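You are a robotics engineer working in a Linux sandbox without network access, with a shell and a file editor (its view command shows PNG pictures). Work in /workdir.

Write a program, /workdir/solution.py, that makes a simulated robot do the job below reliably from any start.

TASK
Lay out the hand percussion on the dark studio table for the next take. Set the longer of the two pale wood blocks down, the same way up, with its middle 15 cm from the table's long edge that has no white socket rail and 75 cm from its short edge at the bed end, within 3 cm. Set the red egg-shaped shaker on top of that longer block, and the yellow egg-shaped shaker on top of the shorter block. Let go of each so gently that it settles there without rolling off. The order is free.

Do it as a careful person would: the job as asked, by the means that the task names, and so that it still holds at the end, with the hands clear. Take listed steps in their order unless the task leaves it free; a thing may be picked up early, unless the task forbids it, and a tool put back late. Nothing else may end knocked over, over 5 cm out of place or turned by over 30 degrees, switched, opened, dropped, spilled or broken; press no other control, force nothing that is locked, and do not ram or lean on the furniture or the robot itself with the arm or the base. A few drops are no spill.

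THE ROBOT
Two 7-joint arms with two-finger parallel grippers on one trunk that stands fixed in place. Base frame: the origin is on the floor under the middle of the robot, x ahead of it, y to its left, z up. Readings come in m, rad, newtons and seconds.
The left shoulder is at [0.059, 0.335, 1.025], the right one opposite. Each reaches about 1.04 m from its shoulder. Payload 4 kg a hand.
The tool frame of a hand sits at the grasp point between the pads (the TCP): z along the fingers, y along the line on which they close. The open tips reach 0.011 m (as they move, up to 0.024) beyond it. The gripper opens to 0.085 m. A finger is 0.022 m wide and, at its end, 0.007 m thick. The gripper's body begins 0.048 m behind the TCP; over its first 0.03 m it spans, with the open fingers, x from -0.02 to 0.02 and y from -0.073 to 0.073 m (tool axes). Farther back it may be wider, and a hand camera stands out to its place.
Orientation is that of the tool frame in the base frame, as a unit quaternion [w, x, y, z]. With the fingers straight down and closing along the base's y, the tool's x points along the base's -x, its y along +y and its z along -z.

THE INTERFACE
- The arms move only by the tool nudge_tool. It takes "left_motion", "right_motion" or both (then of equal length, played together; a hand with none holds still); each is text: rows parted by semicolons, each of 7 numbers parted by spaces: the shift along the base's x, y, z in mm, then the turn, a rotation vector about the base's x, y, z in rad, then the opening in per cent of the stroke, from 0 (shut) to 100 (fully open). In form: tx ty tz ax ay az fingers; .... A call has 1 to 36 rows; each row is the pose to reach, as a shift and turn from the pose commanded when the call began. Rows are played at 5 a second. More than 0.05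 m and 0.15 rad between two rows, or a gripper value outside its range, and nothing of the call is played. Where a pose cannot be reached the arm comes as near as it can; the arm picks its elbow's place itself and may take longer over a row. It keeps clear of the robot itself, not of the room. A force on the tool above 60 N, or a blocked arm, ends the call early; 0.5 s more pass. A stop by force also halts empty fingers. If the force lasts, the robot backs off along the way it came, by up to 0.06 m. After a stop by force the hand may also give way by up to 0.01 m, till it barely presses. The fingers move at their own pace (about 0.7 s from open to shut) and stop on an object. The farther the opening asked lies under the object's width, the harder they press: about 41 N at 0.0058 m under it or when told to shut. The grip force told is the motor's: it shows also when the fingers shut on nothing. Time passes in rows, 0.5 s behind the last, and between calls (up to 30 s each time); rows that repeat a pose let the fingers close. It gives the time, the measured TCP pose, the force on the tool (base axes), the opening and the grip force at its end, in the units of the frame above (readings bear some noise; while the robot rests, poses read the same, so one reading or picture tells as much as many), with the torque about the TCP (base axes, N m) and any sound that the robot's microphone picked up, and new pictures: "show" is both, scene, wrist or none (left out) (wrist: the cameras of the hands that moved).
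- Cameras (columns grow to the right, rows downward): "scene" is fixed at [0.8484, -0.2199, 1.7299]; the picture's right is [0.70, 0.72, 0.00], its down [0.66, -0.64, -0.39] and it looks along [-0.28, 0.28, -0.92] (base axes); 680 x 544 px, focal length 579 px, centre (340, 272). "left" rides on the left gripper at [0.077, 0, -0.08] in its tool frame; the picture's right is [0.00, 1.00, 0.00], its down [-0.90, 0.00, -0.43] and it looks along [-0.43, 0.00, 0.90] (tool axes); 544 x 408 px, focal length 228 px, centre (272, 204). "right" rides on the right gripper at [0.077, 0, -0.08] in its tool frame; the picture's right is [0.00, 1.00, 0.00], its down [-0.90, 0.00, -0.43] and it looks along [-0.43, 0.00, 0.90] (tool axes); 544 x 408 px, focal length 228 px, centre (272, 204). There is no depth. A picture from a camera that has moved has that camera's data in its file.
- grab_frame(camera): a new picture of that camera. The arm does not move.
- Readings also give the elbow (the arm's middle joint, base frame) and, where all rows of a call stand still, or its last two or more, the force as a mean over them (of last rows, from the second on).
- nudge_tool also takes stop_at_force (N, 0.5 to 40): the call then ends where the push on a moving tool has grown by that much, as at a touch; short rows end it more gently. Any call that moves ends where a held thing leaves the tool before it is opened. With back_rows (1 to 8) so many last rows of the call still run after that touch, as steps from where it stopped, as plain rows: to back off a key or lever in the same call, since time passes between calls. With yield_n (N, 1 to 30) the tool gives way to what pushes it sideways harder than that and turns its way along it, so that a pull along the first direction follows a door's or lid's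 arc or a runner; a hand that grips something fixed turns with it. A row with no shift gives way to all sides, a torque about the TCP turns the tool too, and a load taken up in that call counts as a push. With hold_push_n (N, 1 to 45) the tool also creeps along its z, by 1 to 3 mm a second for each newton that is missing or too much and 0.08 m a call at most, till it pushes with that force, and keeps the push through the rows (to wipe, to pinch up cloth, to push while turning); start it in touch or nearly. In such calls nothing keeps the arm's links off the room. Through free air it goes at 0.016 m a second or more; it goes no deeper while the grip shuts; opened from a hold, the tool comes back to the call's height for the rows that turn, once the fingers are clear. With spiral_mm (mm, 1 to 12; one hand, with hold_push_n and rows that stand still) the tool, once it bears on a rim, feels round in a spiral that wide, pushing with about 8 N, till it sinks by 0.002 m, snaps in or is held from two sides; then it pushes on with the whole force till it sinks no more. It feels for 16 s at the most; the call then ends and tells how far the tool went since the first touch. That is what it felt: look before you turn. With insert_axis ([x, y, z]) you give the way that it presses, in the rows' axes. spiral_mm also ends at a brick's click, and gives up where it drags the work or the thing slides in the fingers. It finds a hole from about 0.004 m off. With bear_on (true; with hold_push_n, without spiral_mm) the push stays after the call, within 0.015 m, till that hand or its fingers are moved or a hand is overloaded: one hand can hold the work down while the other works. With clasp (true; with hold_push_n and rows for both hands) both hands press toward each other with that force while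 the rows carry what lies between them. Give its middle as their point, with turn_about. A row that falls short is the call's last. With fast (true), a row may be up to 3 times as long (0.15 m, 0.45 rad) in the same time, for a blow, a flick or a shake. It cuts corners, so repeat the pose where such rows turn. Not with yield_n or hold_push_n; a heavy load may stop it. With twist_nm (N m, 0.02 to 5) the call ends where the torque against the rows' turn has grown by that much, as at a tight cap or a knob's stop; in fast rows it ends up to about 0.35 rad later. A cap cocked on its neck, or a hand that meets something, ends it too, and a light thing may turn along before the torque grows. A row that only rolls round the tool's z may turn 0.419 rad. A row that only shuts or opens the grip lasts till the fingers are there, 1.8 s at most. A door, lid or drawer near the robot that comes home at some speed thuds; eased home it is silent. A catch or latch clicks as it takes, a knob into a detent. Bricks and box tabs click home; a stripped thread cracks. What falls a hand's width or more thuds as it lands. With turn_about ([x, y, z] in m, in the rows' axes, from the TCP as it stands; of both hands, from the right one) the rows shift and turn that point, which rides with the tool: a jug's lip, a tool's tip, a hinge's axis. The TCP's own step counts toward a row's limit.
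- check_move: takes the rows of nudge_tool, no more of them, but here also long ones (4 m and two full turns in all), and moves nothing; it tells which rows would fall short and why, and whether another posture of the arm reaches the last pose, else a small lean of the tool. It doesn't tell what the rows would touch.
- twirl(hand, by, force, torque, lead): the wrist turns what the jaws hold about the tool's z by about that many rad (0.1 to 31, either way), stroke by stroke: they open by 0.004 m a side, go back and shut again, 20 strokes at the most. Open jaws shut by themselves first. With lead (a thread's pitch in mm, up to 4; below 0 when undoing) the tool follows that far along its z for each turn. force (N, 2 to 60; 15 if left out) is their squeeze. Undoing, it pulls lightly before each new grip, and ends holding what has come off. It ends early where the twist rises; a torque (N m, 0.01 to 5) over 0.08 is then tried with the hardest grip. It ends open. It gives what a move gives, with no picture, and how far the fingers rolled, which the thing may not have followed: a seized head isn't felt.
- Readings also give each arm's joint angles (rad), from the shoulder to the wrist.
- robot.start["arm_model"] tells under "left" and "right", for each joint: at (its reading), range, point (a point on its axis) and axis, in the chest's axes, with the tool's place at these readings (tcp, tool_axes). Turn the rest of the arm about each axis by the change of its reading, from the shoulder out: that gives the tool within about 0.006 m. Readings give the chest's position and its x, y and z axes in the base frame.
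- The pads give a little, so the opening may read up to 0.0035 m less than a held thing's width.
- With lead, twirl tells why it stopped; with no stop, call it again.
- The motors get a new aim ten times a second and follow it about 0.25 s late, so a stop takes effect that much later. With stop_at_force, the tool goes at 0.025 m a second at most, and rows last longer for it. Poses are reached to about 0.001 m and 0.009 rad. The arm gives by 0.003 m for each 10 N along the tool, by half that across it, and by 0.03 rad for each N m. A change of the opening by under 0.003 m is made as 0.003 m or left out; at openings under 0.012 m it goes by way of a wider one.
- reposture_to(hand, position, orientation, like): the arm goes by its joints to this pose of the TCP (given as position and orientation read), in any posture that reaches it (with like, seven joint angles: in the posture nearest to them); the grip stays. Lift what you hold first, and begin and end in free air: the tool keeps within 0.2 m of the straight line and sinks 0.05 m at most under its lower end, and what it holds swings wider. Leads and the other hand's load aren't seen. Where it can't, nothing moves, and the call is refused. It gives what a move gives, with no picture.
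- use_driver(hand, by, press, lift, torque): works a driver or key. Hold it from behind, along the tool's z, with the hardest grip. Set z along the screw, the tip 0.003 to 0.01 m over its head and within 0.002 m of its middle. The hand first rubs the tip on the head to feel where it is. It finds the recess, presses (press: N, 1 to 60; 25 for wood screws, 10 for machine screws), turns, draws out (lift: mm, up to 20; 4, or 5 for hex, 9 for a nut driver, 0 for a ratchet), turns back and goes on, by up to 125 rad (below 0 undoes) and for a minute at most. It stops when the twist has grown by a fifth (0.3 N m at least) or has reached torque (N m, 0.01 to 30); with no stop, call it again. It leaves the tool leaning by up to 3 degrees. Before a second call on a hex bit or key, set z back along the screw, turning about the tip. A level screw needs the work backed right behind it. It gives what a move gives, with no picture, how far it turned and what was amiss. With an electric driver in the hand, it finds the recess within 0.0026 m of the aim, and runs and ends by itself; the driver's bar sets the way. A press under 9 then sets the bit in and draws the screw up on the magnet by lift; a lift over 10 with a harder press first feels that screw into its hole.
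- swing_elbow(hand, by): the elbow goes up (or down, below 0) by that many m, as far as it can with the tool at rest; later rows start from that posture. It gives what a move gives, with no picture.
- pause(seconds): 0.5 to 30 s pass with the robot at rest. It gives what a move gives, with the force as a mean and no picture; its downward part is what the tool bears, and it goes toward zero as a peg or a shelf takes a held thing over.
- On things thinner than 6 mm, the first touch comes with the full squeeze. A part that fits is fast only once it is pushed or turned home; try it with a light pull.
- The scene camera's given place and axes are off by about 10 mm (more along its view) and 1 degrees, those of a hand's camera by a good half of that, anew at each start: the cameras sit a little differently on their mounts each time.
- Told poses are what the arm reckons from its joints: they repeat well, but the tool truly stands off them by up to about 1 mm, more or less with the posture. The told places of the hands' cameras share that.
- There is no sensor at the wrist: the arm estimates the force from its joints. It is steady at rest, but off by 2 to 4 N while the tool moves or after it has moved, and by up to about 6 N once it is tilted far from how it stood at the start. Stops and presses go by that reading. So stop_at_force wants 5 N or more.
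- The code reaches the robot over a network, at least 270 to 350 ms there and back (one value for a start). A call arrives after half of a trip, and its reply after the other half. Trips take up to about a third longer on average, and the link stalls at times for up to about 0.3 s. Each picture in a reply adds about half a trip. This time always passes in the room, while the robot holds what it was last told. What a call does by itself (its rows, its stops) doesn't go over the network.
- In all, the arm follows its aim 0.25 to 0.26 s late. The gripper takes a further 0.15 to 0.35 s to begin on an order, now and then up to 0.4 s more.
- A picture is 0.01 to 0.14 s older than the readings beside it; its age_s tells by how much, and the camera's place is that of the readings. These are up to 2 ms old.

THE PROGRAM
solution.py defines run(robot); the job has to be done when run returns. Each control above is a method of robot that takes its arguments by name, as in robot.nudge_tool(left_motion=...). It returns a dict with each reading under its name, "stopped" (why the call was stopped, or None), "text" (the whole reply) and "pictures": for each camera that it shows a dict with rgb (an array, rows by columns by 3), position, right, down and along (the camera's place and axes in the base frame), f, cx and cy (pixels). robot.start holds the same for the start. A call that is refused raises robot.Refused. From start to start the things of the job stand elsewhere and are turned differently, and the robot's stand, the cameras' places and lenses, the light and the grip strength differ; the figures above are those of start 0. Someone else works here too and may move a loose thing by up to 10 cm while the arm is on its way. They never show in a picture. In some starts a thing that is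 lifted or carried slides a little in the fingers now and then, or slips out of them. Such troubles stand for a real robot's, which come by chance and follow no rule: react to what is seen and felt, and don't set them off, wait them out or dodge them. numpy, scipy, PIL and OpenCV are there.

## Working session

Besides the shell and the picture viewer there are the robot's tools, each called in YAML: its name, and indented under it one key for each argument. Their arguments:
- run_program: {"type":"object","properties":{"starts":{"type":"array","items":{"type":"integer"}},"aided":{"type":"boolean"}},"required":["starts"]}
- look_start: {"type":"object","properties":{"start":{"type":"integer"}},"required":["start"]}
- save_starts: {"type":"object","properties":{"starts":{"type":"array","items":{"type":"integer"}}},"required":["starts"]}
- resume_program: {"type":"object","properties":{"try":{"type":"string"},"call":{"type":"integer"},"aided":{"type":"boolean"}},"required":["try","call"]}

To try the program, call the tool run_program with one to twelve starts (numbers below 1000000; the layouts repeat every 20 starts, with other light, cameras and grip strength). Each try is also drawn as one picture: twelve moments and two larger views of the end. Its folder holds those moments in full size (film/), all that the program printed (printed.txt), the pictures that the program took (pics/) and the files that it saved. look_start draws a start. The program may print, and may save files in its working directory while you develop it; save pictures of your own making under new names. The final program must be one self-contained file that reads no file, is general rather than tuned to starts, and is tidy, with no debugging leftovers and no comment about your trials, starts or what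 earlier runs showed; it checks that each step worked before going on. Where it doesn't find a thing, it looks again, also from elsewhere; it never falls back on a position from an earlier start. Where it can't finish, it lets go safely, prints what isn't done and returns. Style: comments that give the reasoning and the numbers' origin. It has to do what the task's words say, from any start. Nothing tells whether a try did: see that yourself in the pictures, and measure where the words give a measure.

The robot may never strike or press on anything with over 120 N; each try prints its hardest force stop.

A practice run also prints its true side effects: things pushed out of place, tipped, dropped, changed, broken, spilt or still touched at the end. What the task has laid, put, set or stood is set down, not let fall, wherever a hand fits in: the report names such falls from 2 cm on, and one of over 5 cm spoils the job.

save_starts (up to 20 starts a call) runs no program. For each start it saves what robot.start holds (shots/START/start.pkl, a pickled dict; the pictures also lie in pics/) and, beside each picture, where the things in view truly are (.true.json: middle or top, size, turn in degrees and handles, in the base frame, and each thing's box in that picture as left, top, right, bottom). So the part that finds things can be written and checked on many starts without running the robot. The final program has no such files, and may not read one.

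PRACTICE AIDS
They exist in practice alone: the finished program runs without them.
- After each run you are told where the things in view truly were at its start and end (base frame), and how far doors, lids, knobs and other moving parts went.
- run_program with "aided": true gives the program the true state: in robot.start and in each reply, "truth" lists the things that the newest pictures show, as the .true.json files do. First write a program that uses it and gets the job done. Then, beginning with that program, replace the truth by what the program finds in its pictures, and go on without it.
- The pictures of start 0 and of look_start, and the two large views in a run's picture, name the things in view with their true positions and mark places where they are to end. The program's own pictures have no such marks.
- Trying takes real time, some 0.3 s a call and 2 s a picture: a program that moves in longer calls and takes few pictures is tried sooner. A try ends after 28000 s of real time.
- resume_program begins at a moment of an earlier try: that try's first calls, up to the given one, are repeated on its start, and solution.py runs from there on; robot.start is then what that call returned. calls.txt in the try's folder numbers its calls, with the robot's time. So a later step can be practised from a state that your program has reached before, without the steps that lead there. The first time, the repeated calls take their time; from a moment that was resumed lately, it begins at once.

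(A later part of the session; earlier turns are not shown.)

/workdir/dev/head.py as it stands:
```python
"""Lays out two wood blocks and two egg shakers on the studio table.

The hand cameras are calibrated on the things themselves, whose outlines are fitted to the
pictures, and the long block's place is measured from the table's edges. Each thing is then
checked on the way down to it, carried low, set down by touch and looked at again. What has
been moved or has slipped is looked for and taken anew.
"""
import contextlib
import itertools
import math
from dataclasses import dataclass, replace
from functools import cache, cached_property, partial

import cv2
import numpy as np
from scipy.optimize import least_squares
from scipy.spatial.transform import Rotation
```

```bash
cd /workdir/dev; ls; wc -l head.py part_*.py; cat build.sh; cat part_job.py
```

```text
a1.py
base.py
build.sh
clean.py
common.py
data.py
ds.py
e1.py
e2.py
head.py
joints.py
mkset.py
mounts.pkl
part_job.py
part_job_v1.py
part_model.py
part_motion.py
part_vision.py
probe.py
probe_head.py
ref.pkl
ref.py
replay.py
set
stats.py
sub.py
t_adj.py
t_all.py
t_all.sh
t_cal.py
t_close.py
t_col.py
t_con.py
t_det.py
t_egg.py
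t_hsv.py
t_open.py
t_plan.py
t_tilt.py
t_tmp.py
tail_dev.py
tail_slip.py
v019.py
vis.py
weak.py
   18 head.py
  458 part_job.py
  429 part_job_v1.py
  132 part_model.py
  307 part_motion.py
  387 part_vision.py
 1731 total
cd /workdir/dev
python - "$@" <<'P'
import sys
parts=[open(f).read().strip('\n') for f in ('head.py','part_model.py','part_vision.py','part_motion.py','part_job.py')]
s=parts[0]+'\n\n'+'\n\n\n'.join(parts[1:])+'\n'
open('clean.py','w').write(s)
open('../solution.py','w').write(s+''.join(open(f).read() for f in sys.argv[1:]))
P
python -c "import ast;ast.parse(open('/workdir/solution.py').read())"; wc -l clean.py
# ---------------------------------------------------------------- the job

FROM_LONG_EDGE, FROM_BED_END = 0.15, 0.75
BEARERS = {"yellow egg": "short block", "red egg": "long block"}
# The long block goes to its place bare; only then does it get its egg.
STEPS = ("yellow egg", "long block", "red egg")
USUAL_LEVEL = 0.74      # a table's usual height, taken only until this one is measured
WORK_DEPTH = 0.45       # how far in from the near edge the arms reach
# Camera height (m), heading and tilt (degrees) of views that differ enough to calibrate by.
# They keep the fingers 0.15 m or more over a table whose height is not known yet.
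CALIBRATION_VIEWS = ((0.30, 60, 42), (0.30, 40, 8), (0.30, -40, 8), (0.30, -60, 42))


class Job:
    def __init__(self, robot):
        self.arms = Arms(robot)
        self.mounts = dict.fromkeys(SIDES)
        self.level = USUAL_LEVEL
        self.front, self.ends = None, []    # the table's near edge and its short edges
        self.goal = None
        self.parking = None     # where the red egg is being set aside, if it is
        self.things = {}
        self.whereabouts = {}   # where each thing was last seen or felt

    # ------------------------------------------------------------ looking

    def station(self, side):
        """Where a hand waits: before its shoulder, with a view of its half of the table."""
        return np.array([0.64, self.arms.shoulder[side][1], self.level + 0.29, 0.0, PLUMB])

    def look(self, goals, **options):
        self.arms.move(goals, look=True, **options)
        return [self.view(side) for side in goals]

    def view(self, side, load=None):
        return View(self.arms.shot(side, load), self.mounts[side])

    def stand_by(self, sides=SIDES):
        """Sends these hands to their stations, with the arms in their waiting posture."""
        goals = {side: self.station(side) for side in sides
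                 if math.dist(self.arms.pose(side), self.station(side)) > 0.03}
        try:
            if goals:
                self.arms.move(goals)
        finally:
            for side in sides:
                self.arms.poise(side, self.station(side))

    def make_way(self, side):
        self.stand_by([other for other in SIDES if other != side])

    def may_be(self, name, places):
        """Whether the thing may be at these places."""
        possible = np.ones(places.shape[:-1], bool)
        if self.front:
            # Not off the table: the floor is of pale wood too.
            possible &= abs(self.front.inside(places) - WORK_DEPTH / 2) < WORK_DEPTH / 2 + 0.01
        for end in self.ends:
            possible &= end.inside(places) > -0.01
        if name in self.things:
            # Someone may move it by 0.1 m; if it is farther off, `find` starts afresh.
            possible &= np.linalg.norm(places - self.things[name].centre[:2], axis=-1) < 0.15
        return possible

    def sight(self, name, view):
        """A sighting of the thing, where it was or else anywhere in the view, or None."""
        # Apparent size gives a range to some 15 mm; the usual table height is as far off again.
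        slack = 0.03 if view.calibrated else 0.06
        if name in self.things:
            known = self.things[name]
            if match(known, view, 0.002).share < 0.4:
                return None
            sighting = fit(known, view)
            if (sighting.quality > (SURE if known.is_egg else LIKELY)
                    and abs(sighting.thing.foot - known.foot) < slack):
                return sighting
        # An egg may stand on the table or a block's height above it.
        rise = SIZES["long block"][2] / 2 * (name in EGGS and view.calibrated)
        return search(name, view, self.level + rise, slack + rise, partial(self.may_be, name))

    def settled(self, sighting):
        """The sighted thing on what bears it: the table or, for an egg, perhaps a block."""
        low = sighting.on(self.level)
        for block in self.things.values():
            if sighting.view.calibrated and block.bears(sighting.on(block.top)):
                # Glare makes an egg look up to 10 mm too low: the divide lies under half way.
                if sighting.thing.foot > self.level + 0.016 or block.distance(low.centre) < 0.01:
                    return sighting.on(block.top)
        return low

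    def observe(self, view, held=None):
        """Takes note of the things that a view shows, and gives their sightings by name."""
        seen = {}
        for name in BLOCKS + EGGS:
            sighting = None if name == held else self.sight(name, view)
            if sighting:
                seen[name] = sighting
                self.things[name] = self.settled(sighting)
                self.whereabouts[name] = self.things[name].centre
        return seen

    def lookouts(self, name):
        """Places to look for a thing from: around where it was, then along the whole table."""
        views = []
        if name in self.whereabouts:
            place = self.whereabouts[name][:2]
            views += [(place, 0.27, 0.0), (place, 0.36, 0.7), (place, 0.36, -0.7)]
        middle = self.front.point - FROM_LONG_EDGE * self.front.normal
        for heading in (0.0, 0.7):
            views += [(np.array([middle[0], y]), 0.36, heading) for y in (0.55, 0.2, -0.2, -0.55)]
        for place, height, heading in views:
            side = self.arms.nearest(place)
            yield side, self.arms.aimed(side, np.append(place, self.level), height, heading)

    def find(self, name, *others):
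        """Looks until the thing is seen, and then for those others that did not show with it."""
        for side, pose in self.lookouts(name):
            self.make_way(side)
            seen = self.observe(*self.look({side: pose}))
            if name in seen:
                break
            self.things.pop(name, None)
        else:
            raise Snag(f"the {name} is nowhere to be seen")
        for other in set(others) - seen.keys():
            self.find(other)

    # ------------------------------------------------------------ measuring the table

    def find_front(self, views):
        """Finds the table's long edge on the robot's side, going out from among the eggs."""
        eggs = [self.things[name].centre[:2] for name in EGGS if name in self.things]
        if not eggs:
            raise Snag("no shaker is in view")
        # 50 mm farther in, the start is clear of the edge even if the eggs are at it.
        front = find_edge(views, self.level, np.mean(eggs, 0) + [0.05, 0.0], math.pi,
                          np.radians(np.arange(-15, 16)), (-0.4, 0.4), need=0.6)
        if front is None:
            raise Snag("the table's near edge is not to be seen")
        _, _, value = colours_beside(front, views, self.level, (-0.08, -0.01), (-0.4, 0.4))
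        if np.median(value) > 0.85:
            raise Snag("the near edge has the white rail; the bare one is out of reach")
        self.front = front

    def survey(self, shift):
        """Finds the things, the table's height and near edge, and the cameras' mount errors."""
        self.mounts, self.front, self.things = dict.fromkeys(SIDES), None, {}
        overview = self.look({side: self.station(side) + [shift, 0, 0, 0, 0] for side in SIDES})
        for view, name in itertools.product(overview, EGGS):
            sighting = self.sight(name, view)
            if sighting:
                self.things[name] = sighting.on(self.level)
        self.find_front(overview)
        sightings = [s for view in overview for s in self.observe(view).values()]
        aims = {}
        for side in SIDES:
            near = [t.centre for t in self.things.values() if self.arms.nearest(t.centre) == side]
            x, y, _ = np.mean(near, 0) if near else self.station(side)[:3]
            # 0.22 m or more to their own sides, the hands stay well apart.
            aims[side] = np.array([x + shift, math.copysign(max(abs(y), 0.22), y), self.level])
        for height, *angles in CALIBRATION_VIEWS:
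            for view in self.look({side: self.arms.aimed(side, aims[side], height,
                                                         *np.radians(angles)) for side in SIDES}):
                sightings += self.observe(view).values()
        # Each camera needs its six unknowns fixed from at least four views.
        for side in SIDES:
            if len({id(s.view) for s in sightings if s.view.shot.side == side}) < 4:
                raise Snag(f"the {side} camera saw too little to be calibrated")
        mounts, level, things, miss = adjust(sightings, self.things, self.level)
        # Edges are found to about 0.3 px; twice that means that something has moved meanwhile.
        if miss > 0.6:
            raise Snag("the views do not agree")
        self.mounts, self.level, self.things = mounts, level, things
        self.find_front([View(view.shot, mounts[view.shot.side]) for view in overview])

    def find_goal(self, shift):
        """Finds the table's short edges, and the block's place from the one at the bed."""
        front, self.ends, beds = self.front, [], []
        self.stand_by()
        ways = dict(zip(SIDES, (-front.along, front.along)))
        # The bed end has to lie FROM_BED_END out from a place that the arms can reach.
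        corners = {side: front.point + way * (FROM_BED_END - 0.05 + shift - front.point @ way)
                   for side, way in ways.items()}
        views = self.look({
            side: self.arms.aimed(side, np.append(corner - 0.12 * front.normal, self.level), 0.36)
            for side, corner in corners.items()})
        for view, way, corner in zip(views, ways.values(), corners.values()):
            # The table is a rectangle, and its gear lies more than 0.28 m in from the front.
            end = find_edge([view], self.level, corner - 0.3 * way - 0.15 * front.normal,
                            math.atan2(way[1], way[0]), np.radians([-1, 0, 1]), (-0.13, 0.13),
                            need=0.8)
            if end is None:
                continue
            self.ends.append(end)
            # The bed's cover is a dull red, of a hue near 0 degrees; the floor's is over 30.
            hue, sat, _ = colours_beside(end, [view], self.level, (0.02, 0.15), (-0.15, 0.15))
            if hue.size and np.mean((abs(wrap(hue, 360)) < 17) & (sat > 0.2)) > 0.4:
                beds.append(end)
        if len(beds) != 1:
            raise Snag("it is not plain to see which short edge has the bed beyond it")
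        edges = {front: FROM_LONG_EDGE, beds[0]: FROM_BED_END}
        self.goal = np.linalg.solve([edge.normal for edge in edges],
                                    [edge.point @ edge.normal - way for edge, way in edges.items()])

    # ------------------------------------------------------------ moving a thing

    def done(self, name):
        """Whether the thing was last seen where the task wants it."""
        thing = self.things.get(name)
        if thing and name == "long block":
            # Half of the 30 mm allowed; the other half is for the errors of measuring.
            return math.dist(thing.centre[:2], self.goal) < 0.015
        block = self.things.get(BEARERS.get(name))
        return bool(thing and block and block.bears(thing, margin=0.012))

    def gap_to_way(self, egg):
        """How far an egg's middle is from the ground that the long block has to pass over."""
        block = self.things["long block"]
        way = np.linspace([0, 0, 0], self.target("long block").centre - block.centre, 50)
        return block.distance(egg.resting(self.level).centre - way).min()

    def free_place(self, egg):
        """The handiest place for an egg off the long block's way, as far in as the goal."""
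        arms, side = self.arms, "left" if egg.centre[1] > 0 else "right"
        places = []
        for offset in np.arange(-0.7, 0.7, 0.02):
            there = egg.resting(self.level, self.goal + offset * self.front.along)
            gaps = [self.gap_to_way(there), *(end.inside(there.centre) for end in self.ends),
                    *(t.distance(there.centre) for t in self.things.values() if t is not egg)]
            pose = holding(there, arms.bearing(side, there.centre), PLUMB)
            # 90 mm around its middle is more than the open hand's half span.
            if min(gaps) > 0.09 and arms.reaches(side, raised(pose, HOVER)):
                places.append(there.centre[:2])
        if not places:
            raise Snag(f"there is no free place for the {egg.name}")
        return min(places, key=lambda p: math.dist(p, egg.centre[:2]) + math.dist(p, self.goal))

    def target(self, name):
        """The thing as it is to be set down."""
        thing = self.things[name]
        if name == "long block":
            return thing.resting(self.level, self.goal)
        if self.parking is not None:
            return thing.resting(self.level, self.parking)
        block = self.things[BEARERS[name]]
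        return thing.resting(block.top, block.centre)

    def confirm(self, thing, side, tolerance):
        """Makes sure from the hand's newest picture that a thing is where it was taken to be."""
        if thing.name not in self.observe(self.view(side)):
            self.things.pop(thing.name)
            raise Snag(f"the {thing.name} is not where it was")
        if self.things[thing.name].shift_from(thing) > tolerance:
            raise Snag(f"the {thing.name} has moved")
        return self.things[thing.name]

    def choose_grasp(self, thing, sides, tilt):
        """A grasp that serves to take the thing to its target."""
        target = self.target(thing.name)
        grasp = plan_grasp(self.arms, thing, target, self.things.values(), sides, tilt)
        if grasp is None:
            # What is within the open hand's half span of either place may have gone meanwhile.
            for other in list(self.things.values()):
                if min(other.distance(thing.centre), other.distance(target.centre)) < 0.073:
                    self.attempt(self.find, other.name)
            raise Snag(f"there is no room or reach to move the {thing.name}")
        return grasp

    def approach(self, name, tilt):
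        """Brings an open hand round the thing, checking on the way that it is still there."""
        arms, thing = self.arms, self.things[name]
        self.stand_by()
        grasp = self.choose_grasp(thing, SIDES, tilt)
        side = grasp.side
        arms.grip[side] = grasp.opening
        arms.move({side: raised(grasp.pose, HOVER)}, look=True)
        # Seen from afar a place is good to 10 mm, from right above to 2 or 3 mm.
        thing = self.confirm(thing, side, 0.015)
        grasp = self.choose_grasp(thing, [side], tilt)
        arms.grip[side] = grasp.opening
        arms.move({side: raised(grasp.pose, HOVER)})
        arms.move({side: raised(grasp.pose, NEAR)}, step=0.03, look=True)
        self.confirm(thing, side, 0.005)
        # 10 N is well over the 4 N by which the force reading errs in motion.
        if arms.move({side: grasp.pose}, step=0.005, look=True, touch=10):
            raise Snag(f"the hand met something beside the {name}")
        self.confirm(thing, side, 0.007)
        return grasp

    def holds(self, grasp):
        """Whether the fingers press at the thing's width, less up to 4 mm that the pads give."""
        return (abs(self.arms.opening(grasp.side) - grasp.width) < 0.005
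                and self.arms.squeeze(grasp.side) > 5)

    def take_hold(self, grasp):
        """Shuts the fingers: lightly on a hollow egg, with their whole force on wood."""
        # Nearly shut, then slowly, so that the pads centre the thing without a knock.
        self.arms.fingers(grasp.side, grasp.width + 0.004)
        self.arms.fingers(grasp.side, grasp.width - 0.006, rows=3)
        # The gripper may leave out a change of under 3 mm, so it goes on by 4 mm till it grips.
        for under in (0.010, 0.014):
            if not grasp.thing.is_egg or self.arms.squeeze(grasp.side) < 12:
                self.arms.fingers(grasp.side, grasp.width - under)
        if not self.holds(grasp):
            raise Snag(f"the fingers missed the {grasp.thing.name}")

    def carry(self, grasp, pose, **options):
        """Moves the loaded hand as Arms.move does, and makes sure that the load came along."""
        try:
            return self.arms.move({grasp.side: pose}, **options)
        finally:
            self.whereabouts[grasp.thing.name] = self.arms.pose(grasp.side)[:3]
            if not self.holds(grasp):
                raise Snag(f"the {grasp.thing.name} is not in the fingers")

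    def bring(self, grasp, target):
        """Carries the load over to the target, and gives the pose in which to let it go.

        `target` is a function, as the block that an egg is to go on may be moved meanwhile.
        """
        side, name = grasp.side, grasp.thing.name
        for attempt in range(4):
            planned = target()
            release = plan_release(self.arms, grasp, planned, self.things.values())
            if release is None:
                break
            start, end = self.arms.pose(side), release[1]
            bearers = {t.name for t in self.things.values() if t.bears(planned)}
            # From 50 mm short, a block that is to bear the load lies ahead of it in the picture.
            ahead = np.array([math.cos(end[3]), math.sin(end[3]), 0, 0, 0])
            short = end - 0.05 * ahead if bearers else end
            height = max(carrying_height(grasp, a, b, self.things.values())
                         for a, b in ((start, short), (short, end)))
            # Each further look is from higher up, where more of the table shows.
            height += 0.04 * attempt
            start, short, over = (raised(pose, height - pose[2]) for pose in (start, short, end))
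            self.carry(grasp, start, step=0.015)
            self.carry(grasp, short, step=0.025, look=True)
            if (bearers <= self.observe(self.view(side, grasp.load), held=name).keys()
                    and math.dist(target().centre, planned.centre) < 0.008):
                release = plan_release(self.arms, grasp, target(), self.things.values())
                if release and abs(release[1][3] - end[3]) < 0.4:
                    self.carry(grasp, raised(release[1], height - release[1][2]), step=0.015)
                    return release[1]
        raise Snag(f"the place for the {name} is not clear")

    def touch_down(self, grasp, pose):
        """Lowers the load until it bears; it may have slid in the fingers, so by touch."""
        if not self.carry(grasp, raised(pose, 0.008), step=0.005, touch=10):
            # Rows of 1 mm and the least force that the arm can feel make the touch gentle.
            # Should the load slide instead, the fingertips themselves land within 12 mm.
            if not self.carry(grasp, raised(pose, -0.012), step=0.001, touch=5):
                raise Snag(f"nothing bears the {grasp.thing.name} where it was to go")
        first = self.arms.pose(grasp.side)
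        if first[2] > pose[2] + 0.004:
            # That is early. The force reading errs by nearly as much as a touch: feel again.
            self.carry(grasp, raised(first, 0.002), step=0.002)
            self.carry(grasp, raised(pose, -0.012), step=0.001, touch=5)
            # A load cannot have slid by more than the pads are long.
            if self.arms.pose(grasp.side)[2] > pose[2] + 0.036:
                raise Snag(f"something is under the {grasp.thing.name}")

    def withdraw(self, side, opening):
        """Opens slowly, so that a thing rights itself between the pads, and lifts the hand off."""
        self.arms.fingers(side, opening, rows=5)
        self.rise(side)

    def rise(self, side):
        """Lifts an empty hand straight up, clear even of an egg on a block."""
        pose = self.arms.pose(side)
        if pose[2] < self.level + 0.15:
            self.arms.move({side: raised(pose, self.level + 0.16 - pose[2])}, step=0.015)

    def transfer(self, name, tilt):
        """Moves a thing to its target. If that fails, it is put back where it was taken."""
        grasp = self.approach(name, tilt)
        try:
            self.take_hold(grasp)
            self.touch_down(grasp, self.bring(grasp, lambda: self.target(name)))
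        except Snag:
            if self.holds(grasp):
                self.put_back(grasp)
            raise
        finally:
            del self.things[name]
            self.withdraw(grasp.side, grasp.opening)

    def put_back(self, grasp):
        """Sets the load down where it came from or, failing that, right where the hand is."""
        try:
            self.touch_down(grasp, self.bring(grasp, lambda: grasp.thing))
        except Snag:
            pose = self.arms.pose(grasp.side)
            self.carry(grasp, raised(pose, self.level + 0.02 - pose[2]), step=0.002, touch=5)

    # ------------------------------------------------------------ the whole

    def attempt(self, action, *arguments):
        """Tells whether the action went through; if not, says why and lifts the hands clear."""
        try:
            action(*arguments)
            return True
        except Snag as trouble:
            print(trouble)
        for side in SIDES:
            with contextlib.suppress(Snag):
                self.rise(side)
        return False

    def step(self, name, tilt):
        """Finds what a step needs and, unless it is done, moves its thing and looks at it."""
        for needed in (BEARERS.get(name, name), name):
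            if needed not in self.things:
                self.find(needed)
        if self.done(name):
            return
        self.parking = None
        if name == "long block":
            if "red egg" not in self.things:
                self.attempt(self.find, "red egg")
            egg = self.things.get("red egg")
            # An egg that is struck rolls off the table, so the block keeps 40 mm from its shell.
            if egg and self.gap_to_way(egg) < egg.size[0] / 2 + 0.04:
                name, self.parking = egg.name, self.free_place(egg)
        self.transfer(name, tilt)
        self.find(name, BEARERS.get(name, name))

    def undone(self):
        return [name for name in STEPS if self.goal is None or not self.done(name)]

    def work(self):
        # A measurement that fails is taken again from 60 mm to either side.
        for measure in (self.survey, self.find_goal):
            if not any(self.attempt(measure, shift) for shift in (0.0, 0.06, -0.06, 0.0)):
                return
        # A thing that moves or slips costs a turn or two. Later turns prefer other tilts of
        # the hand, which see the thing in another light and take it in another way.
        turns = {name: [PLUMB + offset for offset in (0, 0, 0, -0.17, 0.17, 0, -0.17, 0.17, 0, 0)]
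                 for name in STEPS}
        for _ in range(3):
            while ready := [name for name in self.undone() if turns[name]
                            and (name != "red egg" or self.done("long block"))]:
                self.attempt(self.step, ready[0], turns[ready[0]].pop(0))
            # Something may have been moved since: look at both pairs once more from above.
            for pair in BEARERS.items():
                self.attempt(self.find, *pair)
            if not any(turns[name] for name in self.undone()):
                return


def run(robot):
    job = Job(robot)
    job.work()
    job.attempt(job.stand_by)
    for name in STEPS:
        place = f"on the {BEARERS[name]}" if name in BEARERS else "at its place"
        print(f"NOT DONE: the {name} is not {place}" if name in job.undone()
              else f"done: the {name} is {place}")
```

```bash
cd /workdir/dev; cat head.py; cat part_motion.py
```

```text
"""Lays out two wood blocks and two egg shakers on the studio table.

The hand cameras are calibrated on the things themselves, whose outlines are fitted to the
pictures, and the long block's place is measured from the table's edges. Each thing is then
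checked on the way down to it, carried low, set down by touch and looked at again. What has
been moved or has slipped is looked for and taken anew.
"""
import contextlib
import itertools
import math
from dataclasses import dataclass, replace
from functools import cache, cached_property, partial

import cv2
import numpy as np
from scipy.optimize import least_squares
from scipy.spatial.transform import Rotation

# ---------------------------------------------------------------- moving

STROKE = 0.085
# The hand camera in the tool frame, and a line of sight 10 degrees above its axis: that part
# of its picture is clear of the fingers.
CAMERA = np.array([0.077, 0.0, -0.08])
CLEAR_SIGHT = np.array([-0.27, 0.0, 0.96])
PLUMB = math.radians(25)    # the hand's tilt at which its camera looks straight down
# Joint angles of a waiting arm: the elbow up and the four rolling joints at mid-range.
POISED = [0.0, 0.4, 0.0, 1.55, 0.0, 0.8, 0.0]


class Snag(Exception):
    """A step did not go as planned."""


def orientation(heading, tilt):
    """Tool axes: the fingers lean toward the heading, under the camera, and close level."""
    return Rotation.from_euler("ZY", [heading, -tilt]).as_matrix() @ np.diag([1.0, -1.0, -1.0])


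def raised(pose, by):
    return pose + [0, 0, by, 0, 0]


class Arms:
    """The two arms. A pose is the TCP's x, y and z with the hand's heading and tilt."""

    def __init__(self, robot):
        self.robot, self.state = robot, dict(robot.start)
        self.grip = dict.fromkeys(SIDES, STROKE)
        self.heading, self.shoulder = {}, {}
        for side in SIDES:
            model = robot.start["arm_model"][side]
            shoulder, elbow, wrist = np.array(model["point"])[[1, 3, 5]]
            self.shoulder[side] = shoulder + robot.start["chest position"]
            self.upper_arm, self.forearm = math.dist(shoulder, elbow), math.dist(elbow, wrist)
            self.hand = math.dist(wrist, model["tcp"])
            # Headings are not wrapped but counted like the last joint's reading, so that
            # the way to heading 0 is the way to the middle of that joint's range.
            self.heading[side] = model["at"][6] * model["axis"][6][2]

    def tool(self, side):
        w, x, y, z = self.state[f"{side}_orientation"]
        position = np.array(self.state[f"{side}_position"])
        return position, Rotation.from_quat([x, y, z, w]).as_matrix()

    def pose(self, side):
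        position, axes = self.tool(side)
        turn = wrap(math.atan2(axes[0, 1], -axes[1, 1]) - self.heading[side])
        return np.array([*position, self.heading[side] + turn, math.atan2(axes[2, 0], -axes[2, 2])])

    def opening(self, side):
        return self.state[f"{side}_opening"]

    def squeeze(self, side):
        return self.state[f"{side}_grasp_force"]

    def shot(self, side, load=None):
        return Shot(side, self.state["pictures"][side], *self.tool(side), self.opening(side), load)

    def nearest(self, place):
        """The side whose shoulder and hand together are nearest to a place."""
        return min(SIDES, key=lambda side: math.dist(self.shoulder[side][:2], place[:2])
                   + math.dist(self.tool(side)[0][:2], place[:2]))

    def bearing(self, side, place):
        """The heading from the shoulder to a place: the one that the arm takes most easily."""
        x, y = place[:2] - self.shoulder[side][:2]
        return math.atan2(y, x)

    def wrist(self, side, pose):
        """Where the wrist has to be for a pose, from the shoulder."""
        return pose[:3] - self.hand * orientation(*pose[3:])[:, 2] - self.shoulder[side]

    def spare(self, side, pose):
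        """How far the arm is short of stretched in a pose."""
        return self.upper_arm + self.forearm - np.linalg.norm(self.wrist(side, pose))

    def reaches(self, side, pose):
        """Keeps the arm 20 mm short of stretched and its last joint well off its ends."""
        return (self.spare(side, pose) > 0.02
                and abs(pose[3] - self.bearing(side, pose)) < math.radians(110))

    def bend(self, side, pose):
        """How far the hand points down from the forearm's line, with the elbow up.

        Near 0 two joints line up, and the wrist has to spin round to follow a small move.
        """
        wrist = self.wrist(side, pose)
        span = np.linalg.norm(wrist)
        at_wrist = math.acos((span ** 2 + self.forearm ** 2 - self.upper_arm ** 2)
                             / (2 * span * self.forearm))
        lean = pose[4] * math.cos(pose[3] - math.atan2(wrist[1], wrist[0]))
        return math.acos(-wrist[2] / span) - at_wrist - lean

    def aimed(self, side, point, height, heading=0.0, tilt=PLUMB):
        """A pose that has the camera at that height over a point, looking at it.

        If it is out of reach, the camera stays back; its wide lens still takes the point in.
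        """
        axes = orientation(heading, tilt)
        sight = axes @ CLEAR_SIGHT
        pose = np.array([*(point + sight * height / sight[2] - axes @ CAMERA), heading, tilt])
        for _ in range(40):
            if not self.reaches(side, pose):
                pose[:2] += 0.02 * (self.shoulder[side][:2] - pose[:2])
        return pose

    def call(self, control, **arguments):
        try:
            self.state.update(control(**arguments))
        except self.robot.Refused as refusal:
            raise Snag(f"a move was refused: {refusal}") from refusal
        return self.state["stopped"]

    def play(self, rows, **options):
        motions = {f"{side}_motion": "; ".join(" ".join(f"{v:.4f}" for v in row) for row in part)
                   for side, part in rows.items()}
        return self.call(self.robot.nudge_tool, **motions, **options)

    def poise(self, side, pose):
        """Brings the arm back to its waiting posture: from move to move the elbow creeps."""
        if np.max(abs(np.subtract(self.state[f"{side}_joint angles"], POISED))) > 0.4:
            x, y, z, w = Rotation.from_matrix(orientation(*pose[3:])).as_quat().tolist()
            self.call(self.robot.reposture_to, hand=side, position=pose[:3].tolist(),
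                      orientation=[w, x, y, z], like=POISED)
            self.heading[side] = pose[3]

    def move(self, goals, step=0.04, look=False, touch=None):
        """Takes the hands straight to their goal poses, by `step` a row.

        Tells whether a push of `touch` newtons ended the move; any other early end is a Snag.
        """
        starts = {side: self.pose(side) for side in goals}
        ways = {side: goals[side] - starts[side] for side in goals}
        # The steps keep a margin under a row's limits of 0.05 m and 0.15 rad.
        count = math.ceil(max(max(np.linalg.norm(way[:3]) / step, np.linalg.norm(way[3:]) / 0.125)
                              for way in ways.values()) + 1e-6)
        # A last row at rest lets the arm catch up before its picture is taken.
        shares = np.append(np.arange(1, count + 1) / count, [1.0] * look)
        parts = np.array_split(shares, math.ceil(len(shares) / 36))
        for part in parts:
            poses = {side: starts[side] + part[:, None] * ways[side] for side in goals}
            options = {"stop_at_force": touch} if touch else {}
            if look and part is parts[-1]:
                options["show"] = "wrist"
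            stopped = self.play({side: [self.row(side, pose) for pose in poses[side]]
                                 for side in goals}, **options)
            for side in goals:
                self.heading[side] = poses[side][len(part) // 2, 3]
            if stopped and touch and "force" in stopped:
                return True
            if stopped:
                raise Snag(f"a move was cut short: {stopped}")
        # Several times the 1 mm and 0.009 rad to which the arm reaches a pose. A push that
        # stays just under `touch` holds it back by up to 4 mm more.
        tolerance = [0.008 if touch else 0.004] * 3 + [0.05] * 2
        for side, goal in goals.items():
            if np.any(abs(self.pose(side) - goal) > tolerance):
                raise Snag(f"the {side} hand fell short")
        return False

    def row(self, side, pose):
        position, axes = self.tool(side)
        turn = Rotation.from_matrix(orientation(*pose[3:]) @ axes.T).as_rotvec()
        return [*(1000 * (pose[:3] - position)), *turn, 100 * self.grip[side] / STROKE]

    def fingers(self, side, opening, rows=1):
        """Opens or shuts the fingers; more rows make it gentler."""
        openings = np.linspace(self.grip[side], opening, rows + 1)[1:]
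        self.grip[side] = opening
        self.play({side: [[0] * 6 + [100 * width / STROKE] for width in openings]})


# ---------------------------------------------------------------- planning

HEADINGS = np.radians(np.arange(-180, 180, 10))
TILTS = np.radians(np.arange(10, 41, 5))    # steeper, the arm is short; flatter, the wrist is low
HOVER, NEAR = 0.125, 0.06                   # heights over a grasp from which it is checked
AMPLE = 0.015                               # room that is several times the errors of seeing


@cache
def hand_points(opening):
    return np.vstack([box_points(lo, hi) for lo, hi in hand_boxes(opening)])


def holding(thing, heading, tilt):
    """The pose that has a thing between the pads.

    The shut fingertips hang up to 24 mm under the TCP; 29 mm keeps them off what the thing
    stands on. A standing egg is taken higher, with its waist in the middle of the pads.
    """
    rise = (0.033 if thing.is_round else 0.029) - thing.half_height
    along = orientation(heading, tilt)[:, 2]
    return np.array([*(thing.centre + along * rise / along[2]), heading, tilt])


def room(points, pose, obstacles):
    """Least distance from points that ride with the tool to the obstacles, AMPLE at most."""
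    points = pose[:3] + points @ orientation(*pose[3:]).T
    return min([AMPLE] + [thing.distance(points).min() for thing in obstacles
                          if math.dist(thing.centre[:2], pose[:2]) < 0.3])


@dataclass(frozen=True, eq=False)
class Grasp:
    """A hand at a thing: the opening before and after the hold, and the pose."""
    thing: Thing
    side: str
    opening: float
    pose: np.ndarray

    @cached_property
    def load(self):
        """Points on the thing, in the tool frame."""
        thing = self.thing
        points = EGG_MESH if thing.is_egg else box_points(-thing.size / 2, thing.size / 2)
        return (thing.world(points) - self.pose[:3]) @ orientation(*self.pose[3:])

    @property
    def width(self):
        return np.ptp(self.load[:, 1])

    @cached_property
    def points(self):
        return np.vstack([hand_points(self.opening), self.load])


def best_pose(arms, side, thing, headings, tilt, points, obstacles, preferred):
    """The merit and pose of the best way to hold a thing where it is, or None.

    The merit is the room around the hand, less 2 mm for each radian off the preferred heading,
    up to 6 mm for a wrist that is nearly straight, and up to 4 mm for an arm that has no reach
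    left for a correction.
    """
    bearing = arms.bearing(side, thing.centre)
    best = None
    for heading in sorted(bearing + wrap(headings - bearing), key=lambda h: abs(h - preferred)):
        cost = 0.002 * abs(heading - preferred)
        if best and best[0] >= AMPLE - cost:
            break
        pose = holding(thing, heading, tilt)
        if arms.reaches(side, pose) and arms.reaches(side, raised(pose, HOVER)):
            gap = room(points, pose, obstacles)
            cost += np.interp(arms.bend(side, pose), [0.0, 0.3], [0.006, 0.0])
            cost += np.interp(arms.spare(side, raised(pose, HOVER)), [0.02, 0.035], [0.004, 0.0])
            # Under 3 mm, the errors of seeing may turn a gap into a touch.
            if gap > 0.003 and not (best and best[0] >= gap - cost):
                best = gap - cost, pose
    return best


def plan_release(arms, grasp, target, things):
    """The merit and pose of the best way to set a held thing down as the target, or None."""
    obstacles = [t for t in things if t.name != target.name and not t.bears(target)]
    preferred = grasp.pose[3]
    for block in things:
        if target.lean and block.bears(target):
            # A lying egg rolls across its axis: give it the block's length to do so.
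            preferred += wrap(block.yaw + math.pi / 2 - target.yaw, math.pi)
    return best_pose(arms, grasp.side, target, grasp.pose[3] + HEADINGS, grasp.pose[4],
                     grasp.points, obstacles, preferred)


def plan_grasp(arms, thing, target, things, sides, preferred_tilt):
    """The grasp that leaves the most room at both ends of the way, or None.

    Its tilt serves at both ends, so that the thing stays the same way up.
    """
    obstacles = [t for t in things if t.name != thing.name and not t.bears(thing)]
    across = HEADINGS if thing.is_round else thing.yaw + np.array([0, math.pi])
    # Where a lying egg cannot be taken across, fingers opened for its length take it any way.
    ways = [(across, thing.size[1])] + [(HEADINGS, thing.size[2])] * bool(thing.lean)
    plays = 0.026, 0.014    # 13 mm to spare at each finger, or 7 mm where neighbours are close
    options = []
    for side, (headings, width), play, tilt in itertools.product(sides, ways, plays, TILTS):
        opening = min(width + play, STROKE)
        pick = best_pose(arms, side, thing, headings, tilt, hand_points(opening), obstacles,
                         arms.bearing(side, thing.centre))
        grasp = pick and Grasp(thing, side, opening, pick[1])
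        release = grasp and plan_release(arms, grasp, target, things)
        if release:
            # The tighter end counts most; the rest breaks ties by a millimetre or two.
            tight, wide = sorted([pick[0], release[0]])
            options.append((tight + 0.3 * wide + 0.2 * (play - width)
                            - 0.01 * abs(tilt - preferred_tilt)
                            - 0.01 * math.dist(thing.centre, arms.shoulder[side]), grasp))
    return max(options, key=lambda option: option[0])[1] if options else None


def carrying_height(grasp, start, end, things):
    """The lowest TCP height at which hand and load pass from pose to pose with ample room.

    It begins 40 mm over the table, clear of leads and the like, and at 130 mm it is over an
    egg on a block. Carried low, a thing that slips has little way to fall.
    """
    obstacles = [t for t in things if t.name != grasp.thing.name]
    for height in grasp.pose[2] + np.arange(0.04, 0.13, 0.005):
        way = np.linspace(start, end, 24)
        way[:, 2] = height
        if all(room(grasp.points, pose, obstacles) >= AMPLE for pose in way):
            break
    return height
```

```bash
cd /workdir/dev; cat part_model.py; cat probe_head.py
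```

```text
# ---------------------------------------------------------------- the things and the hand

# Outer sizes in m: length, width, height.
SIZES = {"long block": (0.160, 0.060, 0.043), "short block": (0.125, 0.060, 0.043)}
EGG_SIZE = (0.042, 0.042, 0.055)
EGG_WAIST = 0.0255          # height of an egg's widest ring over its small flat foot
LYING = math.radians(96)    # lean of an egg that rests on its side, tip a little down
BLOCKS = tuple(SIZES)
EGGS = ("red egg", "yellow egg", "blue egg")
SIDES = ("left", "right")


def wrap(angle, period=2 * math.pi):
    return (angle + period / 2) % period - period / 2


def egg_mesh():
    """Points on an egg about its middle: two half ellipsoids that meet at the waist."""
    radius, height = EGG_SIZE[0] / 2, EGG_SIZE[2]
    lower = 1.1 * EGG_WAIST     # the foot cuts the last tenth off the lower half
    points = []
    for a in np.linspace(-math.asin(EGG_WAIST / lower), math.pi / 2, 15):
        z = EGG_WAIST + (height - EGG_WAIST if a > 0 else lower) * math.sin(a) - height / 2
        points += [(radius * math.cos(a) * math.cos(b), radius * math.cos(a) * math.sin(b), z)
                   for b in np.arange(28) * math.tau / 28]
    return np.array(points)


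EGG_MESH = egg_mesh()
# Corners of a unit box; the first four go round its top.
BOX_MESH = np.array([(x, y, z) for z in (0.5, -0.5)
                     for x, y in ((0.5, 0.5), (-0.5, 0.5), (-0.5, -0.5), (0.5, -0.5))])


@dataclass(frozen=True, eq=False)
class Thing:
    """A block or an egg. Yaw is the way of a block's length, or of a lying egg's tip."""
    name: str
    centre: np.ndarray
    yaw: float = 0.0
    lean: float = 0.0

    @property
    def is_egg(self):
        return self.name in EGGS

    @property
    def is_round(self):
        return self.is_egg and not self.lean

    @property
    def size(self):
        return np.array(SIZES.get(self.name, EGG_SIZE))

    @property
    def mesh(self):
        return EGG_MESH if self.is_egg else BOX_MESH * self.size

    @property
    def axes(self):
        return Rotation.from_euler("ZY", [self.yaw, self.lean]).as_matrix()

    @property
    def half_height(self):
        # A lying egg rests on a slightly flattened side, 2 mm inside its radius.
        return EGG_SIZE[0] / 2 - 0.002 if self.lean else self.size[2] / 2

    @property
    def foot(self):
        return self.centre[2] - self.half_height

    @property
    def top(self):
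        return self.centre[2] + self.half_height

    def world(self, points):
        return self.centre + points @ self.axes.T

    def resting(self, level, place=None):
        """The same thing with its foot on that level, and over that place if one is given."""
        x, y = (self.centre if place is None else place)[:2]
        return replace(self, centre=np.array([x, y, level + self.half_height]))

    def bears(self, other, margin=0.0):
        """Whether this is a block with that egg on its top, so far in from the rim."""
        offset = (other.centre - self.centre) @ self.axes
        return bool(other.is_egg and not self.is_egg and abs(other.foot - self.top) < 0.005
                    and np.all(abs(offset[:2]) < self.size[:2] / 2 - margin))

    def shift_from(self, other):
        """How far the ends of this thing lie from those of the other, at most."""
        turn = abs(wrap(self.yaw - other.yaw, math.pi)) * (not self.is_round)
        return (math.dist(self.centre, other.centre)
                + (turn + abs(self.lean - other.lean)) * self.size.max() / 2)

    def distance(self, points):
        """Distance to the column under the thing's top: what a hand from above must miss."""
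        d = (points - self.centre) @ Rotation.from_euler("Z", self.yaw).as_matrix()
        d = np.concatenate([abs(d[..., :2]), d[..., 2:]], -1)
        # An egg counts as a ball of its radius drawn out along its axis.
        rounding = EGG_SIZE[0] / 2 if self.is_egg else 0.0
        d = d - ((self.size[::-1] if self.lean else self.size) / 2 - rounding)
        return np.linalg.norm(np.maximum(d, 0), axis=-1) + np.minimum(d.max(-1), 0) - rounding


def hand_boxes(opening):
    """The hand as boxes (low corner, high corner) in the tool frame, fingers first.

    Fingers and palm follow the robot's description: the tips reach 24 mm past the TCP when
    shut and 11 mm when open. The rest is the outline of the hand with a little to spare.
    """
    half, tip = opening / 2, 0.024 - 0.013 * (opening / 0.085) ** 2
    pad = ((-0.011, half, tip - 0.038), (0.011, half + 0.013, tip))
    link = ((-0.020, half, -0.090), (0.020, min(half + 0.035, 0.073), tip - 0.036))

    def mirrored(lo, hi):
        return (lo[0], -hi[1], lo[2]), (hi[0], -lo[1], hi[2])

    return np.array([pad, mirrored(*pad), link, mirrored(*link),
                     ((-0.020, -0.04, -0.090), (0.020, 0.04, -0.048)),     # palm
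                     ((-0.040, -0.04, -0.200), (0.040, 0.04, -0.090)),     # wrist
                     ((-0.058, -0.02, -0.125), (-0.030, 0.02, -0.075)),    # box under the wrist
                     ((0.040, -0.02, -0.130), (0.110, 0.02, -0.075))])     # camera


def box_points(lo, hi):
    """Points on a box's faces, 10 mm apart at most: a quarter of the smallest thing's width."""
    lines = [np.linspace(a, b, math.ceil((b - a) / 0.01) + 1) for a, b in zip(lo, hi)]
    points = np.stack(np.meshgrid(*lines), -1).reshape(-1, 3)
    return points[(np.isclose(points, lo) | np.isclose(points, hi)).any(1)]


import numpy as np, math
from scipy.spatial.transform import Rotation
class P:
    def __init__(s, robot, grip=0.036, h='left'):
        s.r = robot; s.g = grip; s.h = h; s.st = robot.start; s.show('start', robot.start)
    def show(s, tag, r):
        s.st = r; h = s.h; p = np.array(r[h+'_position'])
        e = [(t['centre'], t['tilt'], t['yaw']) for t in r.get('truth', []) if t['name'] == 'egg shaker' and np.linalg.norm(p - t['centre']) < 0.07]
        print(tag, r['t'], r[h+'_position'], r[h+'_ft_force'], r[h+'_opening'], r[h+'_grasp_force'], 'stop' if r['stopped'] else '', e)
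    def go(s, tag, d=(0,0,0), rot=(0,0,0), g=None, n=1, hold=0, **k):
        g = s.g if g is None else g
        rows = [[*(np.array(d)*i/n), *(np.array(rot)*i/n), (s.g+(g-s.g)*i/n)/0.085*100] for i in list(range(1, n+1))+[n]*hold]
        s.g = g
        s.show(tag, s.r.nudge_tool(**{s.h+'_motion': '; '.join(' '.join('%.4f' % v for v in r) for r in rows)}, show='wrist', **k))

def egg(p):
    q = np.array(p.st[p.h+'_position'])
    e = [t for t in p.st.get('truth', []) if t['name'] == 'egg shaker' and np.linalg.norm(q - t['centre']) < 0.05]
    return e[0] if e else None
def quiet(p, d=(0,0,0), rot=(0,0,0), g=None, n=1, hold=0, **k):
    g = p.g if g is None else g
    rows = [[*(np.array(d)*i/n), *(np.array(rot)*i/n), (p.g+(g-p.g)*i/n)/0.085*100] for i in list(range(1, n+1))+[n]*hold]
    p.g = g
    p.st = p.r.nudge_tool(**{p.h+'_motion': '; '.join(' '.join('%.4f' % v for v in r) for r in rows)}, **k)
    e = egg(p)
    return '%s/%.1f' % (e and e['tilt'], 1000*p.st[p.h+'_opening'])
def goto(p, pos, A, **k):
    w,x,y,z = p.st[p.h+'_orientation']; B = Rotation.from_quat([x,y,z,w]).as_matrix()
    d = 1000*(np.array(pos) - p.st[p.h+'_position']); rot = Rotation.from_matrix(A@B.T).as_rotvec()
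    return quiet(p, d, rot, n=int(max(np.linalg.norm(d)/10, np.linalg.norm(rot)/0.08))+1, **k)
def orientation(heading, tilt):
    return Rotation.from_euler("ZY", [heading, -tilt]).as_matrix() @ np.diag([1.0, -1.0, -1.0])
def regrip(p, heading, tilt=math.radians(25), rise=0.0055, under=0.036):
    e = egg(p); A = orientation(heading, tilt)
    goto(p, np.array(e['centre']) + A[:,2]*rise/A[2,2], A)
    quiet(p, g=0.046); s = quiet(p, g=under, n=3)
    return s, A
def state(p):
    e = egg(p)
    return e and e['tilt']
def trial(p, hd, th, direction, gap, home):
    s, A = regrip(p, hd)
    out = ['th %.1f dir %d gap %.1f' % (th, direction, gap*1000), s]
    ax = Rotation.from_euler('Z', hd + math.radians(direction)).apply((0,1,0))
    d = 1000*(np.array(home) - egg(p)['centre'][:2])
    out.append(quiet(p, (*d,10), ax*math.radians(th), n=3))
    out.append(quiet(p, (0,0,-22), n=22, stop_at_force=5))
    out.append(quiet(p, g=p.st[p.h+'_opening'] + gap))
    out.append('F%.0f' % p.st[p.h+'_grasp_force'])
    seq = [state(p)]
    while seq[-1] is not None and seq[-3:] != [0,0,0] and len(seq) < 12:
        p.st = p.r.pause(seconds=0.5); seq.append(state(p))
    out.append(seq)
    if seq[-1] == 0:
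        out.append(quiet(p, g=0.06, n=3))
    print(*out)
    return egg(p) and egg(p)['tilt'] <= 6
def trial2(p, hd, th, direction, home, pre, gap, tilt=25):
    s, A = regrip(p, hd, math.radians(tilt))
    ax = Rotation.from_euler('Z', hd + math.radians(direction)).apply((0,1,0))
    d = 1000*(np.array(home) - egg(p)['centre'][:2])
    quiet(p, (*d,10), ax*math.radians(th), n=3)
    f0 = np.array(p.st[p.h+'_ft_force'])
    s = quiet(p, (0,0,-22), n=22, stop_at_force=5)
    z = p.st[p.h+'_position'][2]
    s = pre(p) or s
    f1 = np.array(p.st[p.h+'_ft_force']); q1 = np.array(p.st[p.h+'_position']); c1 = egg(p)['centre']
    quiet(p, g=p.st[p.h+'_opening'] + gap)
    f2 = np.array(p.st[p.h+'_ft_force']); q2 = np.array(p.st[p.h+'_position'])
    seq = [state(p)]
    while seq[-1] is not None and seq[-2:] != [0,0] and len(seq) < 12:
        p.st = p.r.pause(seconds=0.5); seq.append(state(p))
    print(th, direction, s, 'z', z, q1[2], 'dF', np.round(f1-f2,1), 'dq', np.round(1000*(q2-q1),1), seq)
    if seq[-1] == 0: quiet(p, g=0.06, n=3)
    return egg(p) and egg(p)['tilt'] <= 6
def begin(robot):
    p = P(robot)
    quiet(p, (0,0,-20), n=20, stop_at_force=5); quiet(p, g=0.041, hold=2); quiet(p, g=0.06, n=3)
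    return p, math.radians(20), egg(p)['centre'][:2]
def stair(p):
    out = []
    w = p.st[p.h+'_opening']
    for x in np.arange(-0.0015, 0.002, 0.0004):
        quiet(p, g=w - 0.0052) if abs(p.g - (w - 0.0052)) > 0.003 else quiet(p, g=p.g-0.0032)
        s = quiet(p, g=w + x)
        out.append('%.1f:%s/F%.1f' % (1000*x, s, p.st[p.h+'_grasp_force']))
        if not egg(p) or p.st[p.h+'_grasp_force'] < 0.5: break
    print('   ', *out)
    return out[-1]
def trial3(p, hd, home, gap, rng, rollmax=2.0):
    s, A = regrip(p, hd, under=0.036)
    quiet(p, g=0.030)
    rot = Rotation.from_euler('Z', hd).apply(np.radians([rng.choice([-1,1])*rollmax, rng.uniform(-0.7, 0.7), 0]))
    d = 1000*(np.array(home) - egg(p)['centre'][:2])
    quiet(p, (*d,10), rot, n=3, hold=2)
    s = quiet(p, (0,0,-22), n=22, stop_at_force=5)
    s2 = quiet(p, g=p.st[p.h+'_opening'] + gap)
    f = p.st[p.h+'_grasp_force']
    seq = [state(p)]
    while seq[-1] is not None and seq[-2:] != [0,0] and len(seq) < 8:
        p.st = p.r.pause(seconds=0.5); seq.append(state(p))
    last = quiet(p, g=0.068, n=5) if seq[-1] == 0 else ''
    print('%s>%s F%.0f' % (s, s2.split('/')[1], f), ''.join(map(str, seq)), last.split('/')[0], end=' | ')
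    return egg(p) and egg(p)['tilt'] <= 8
```

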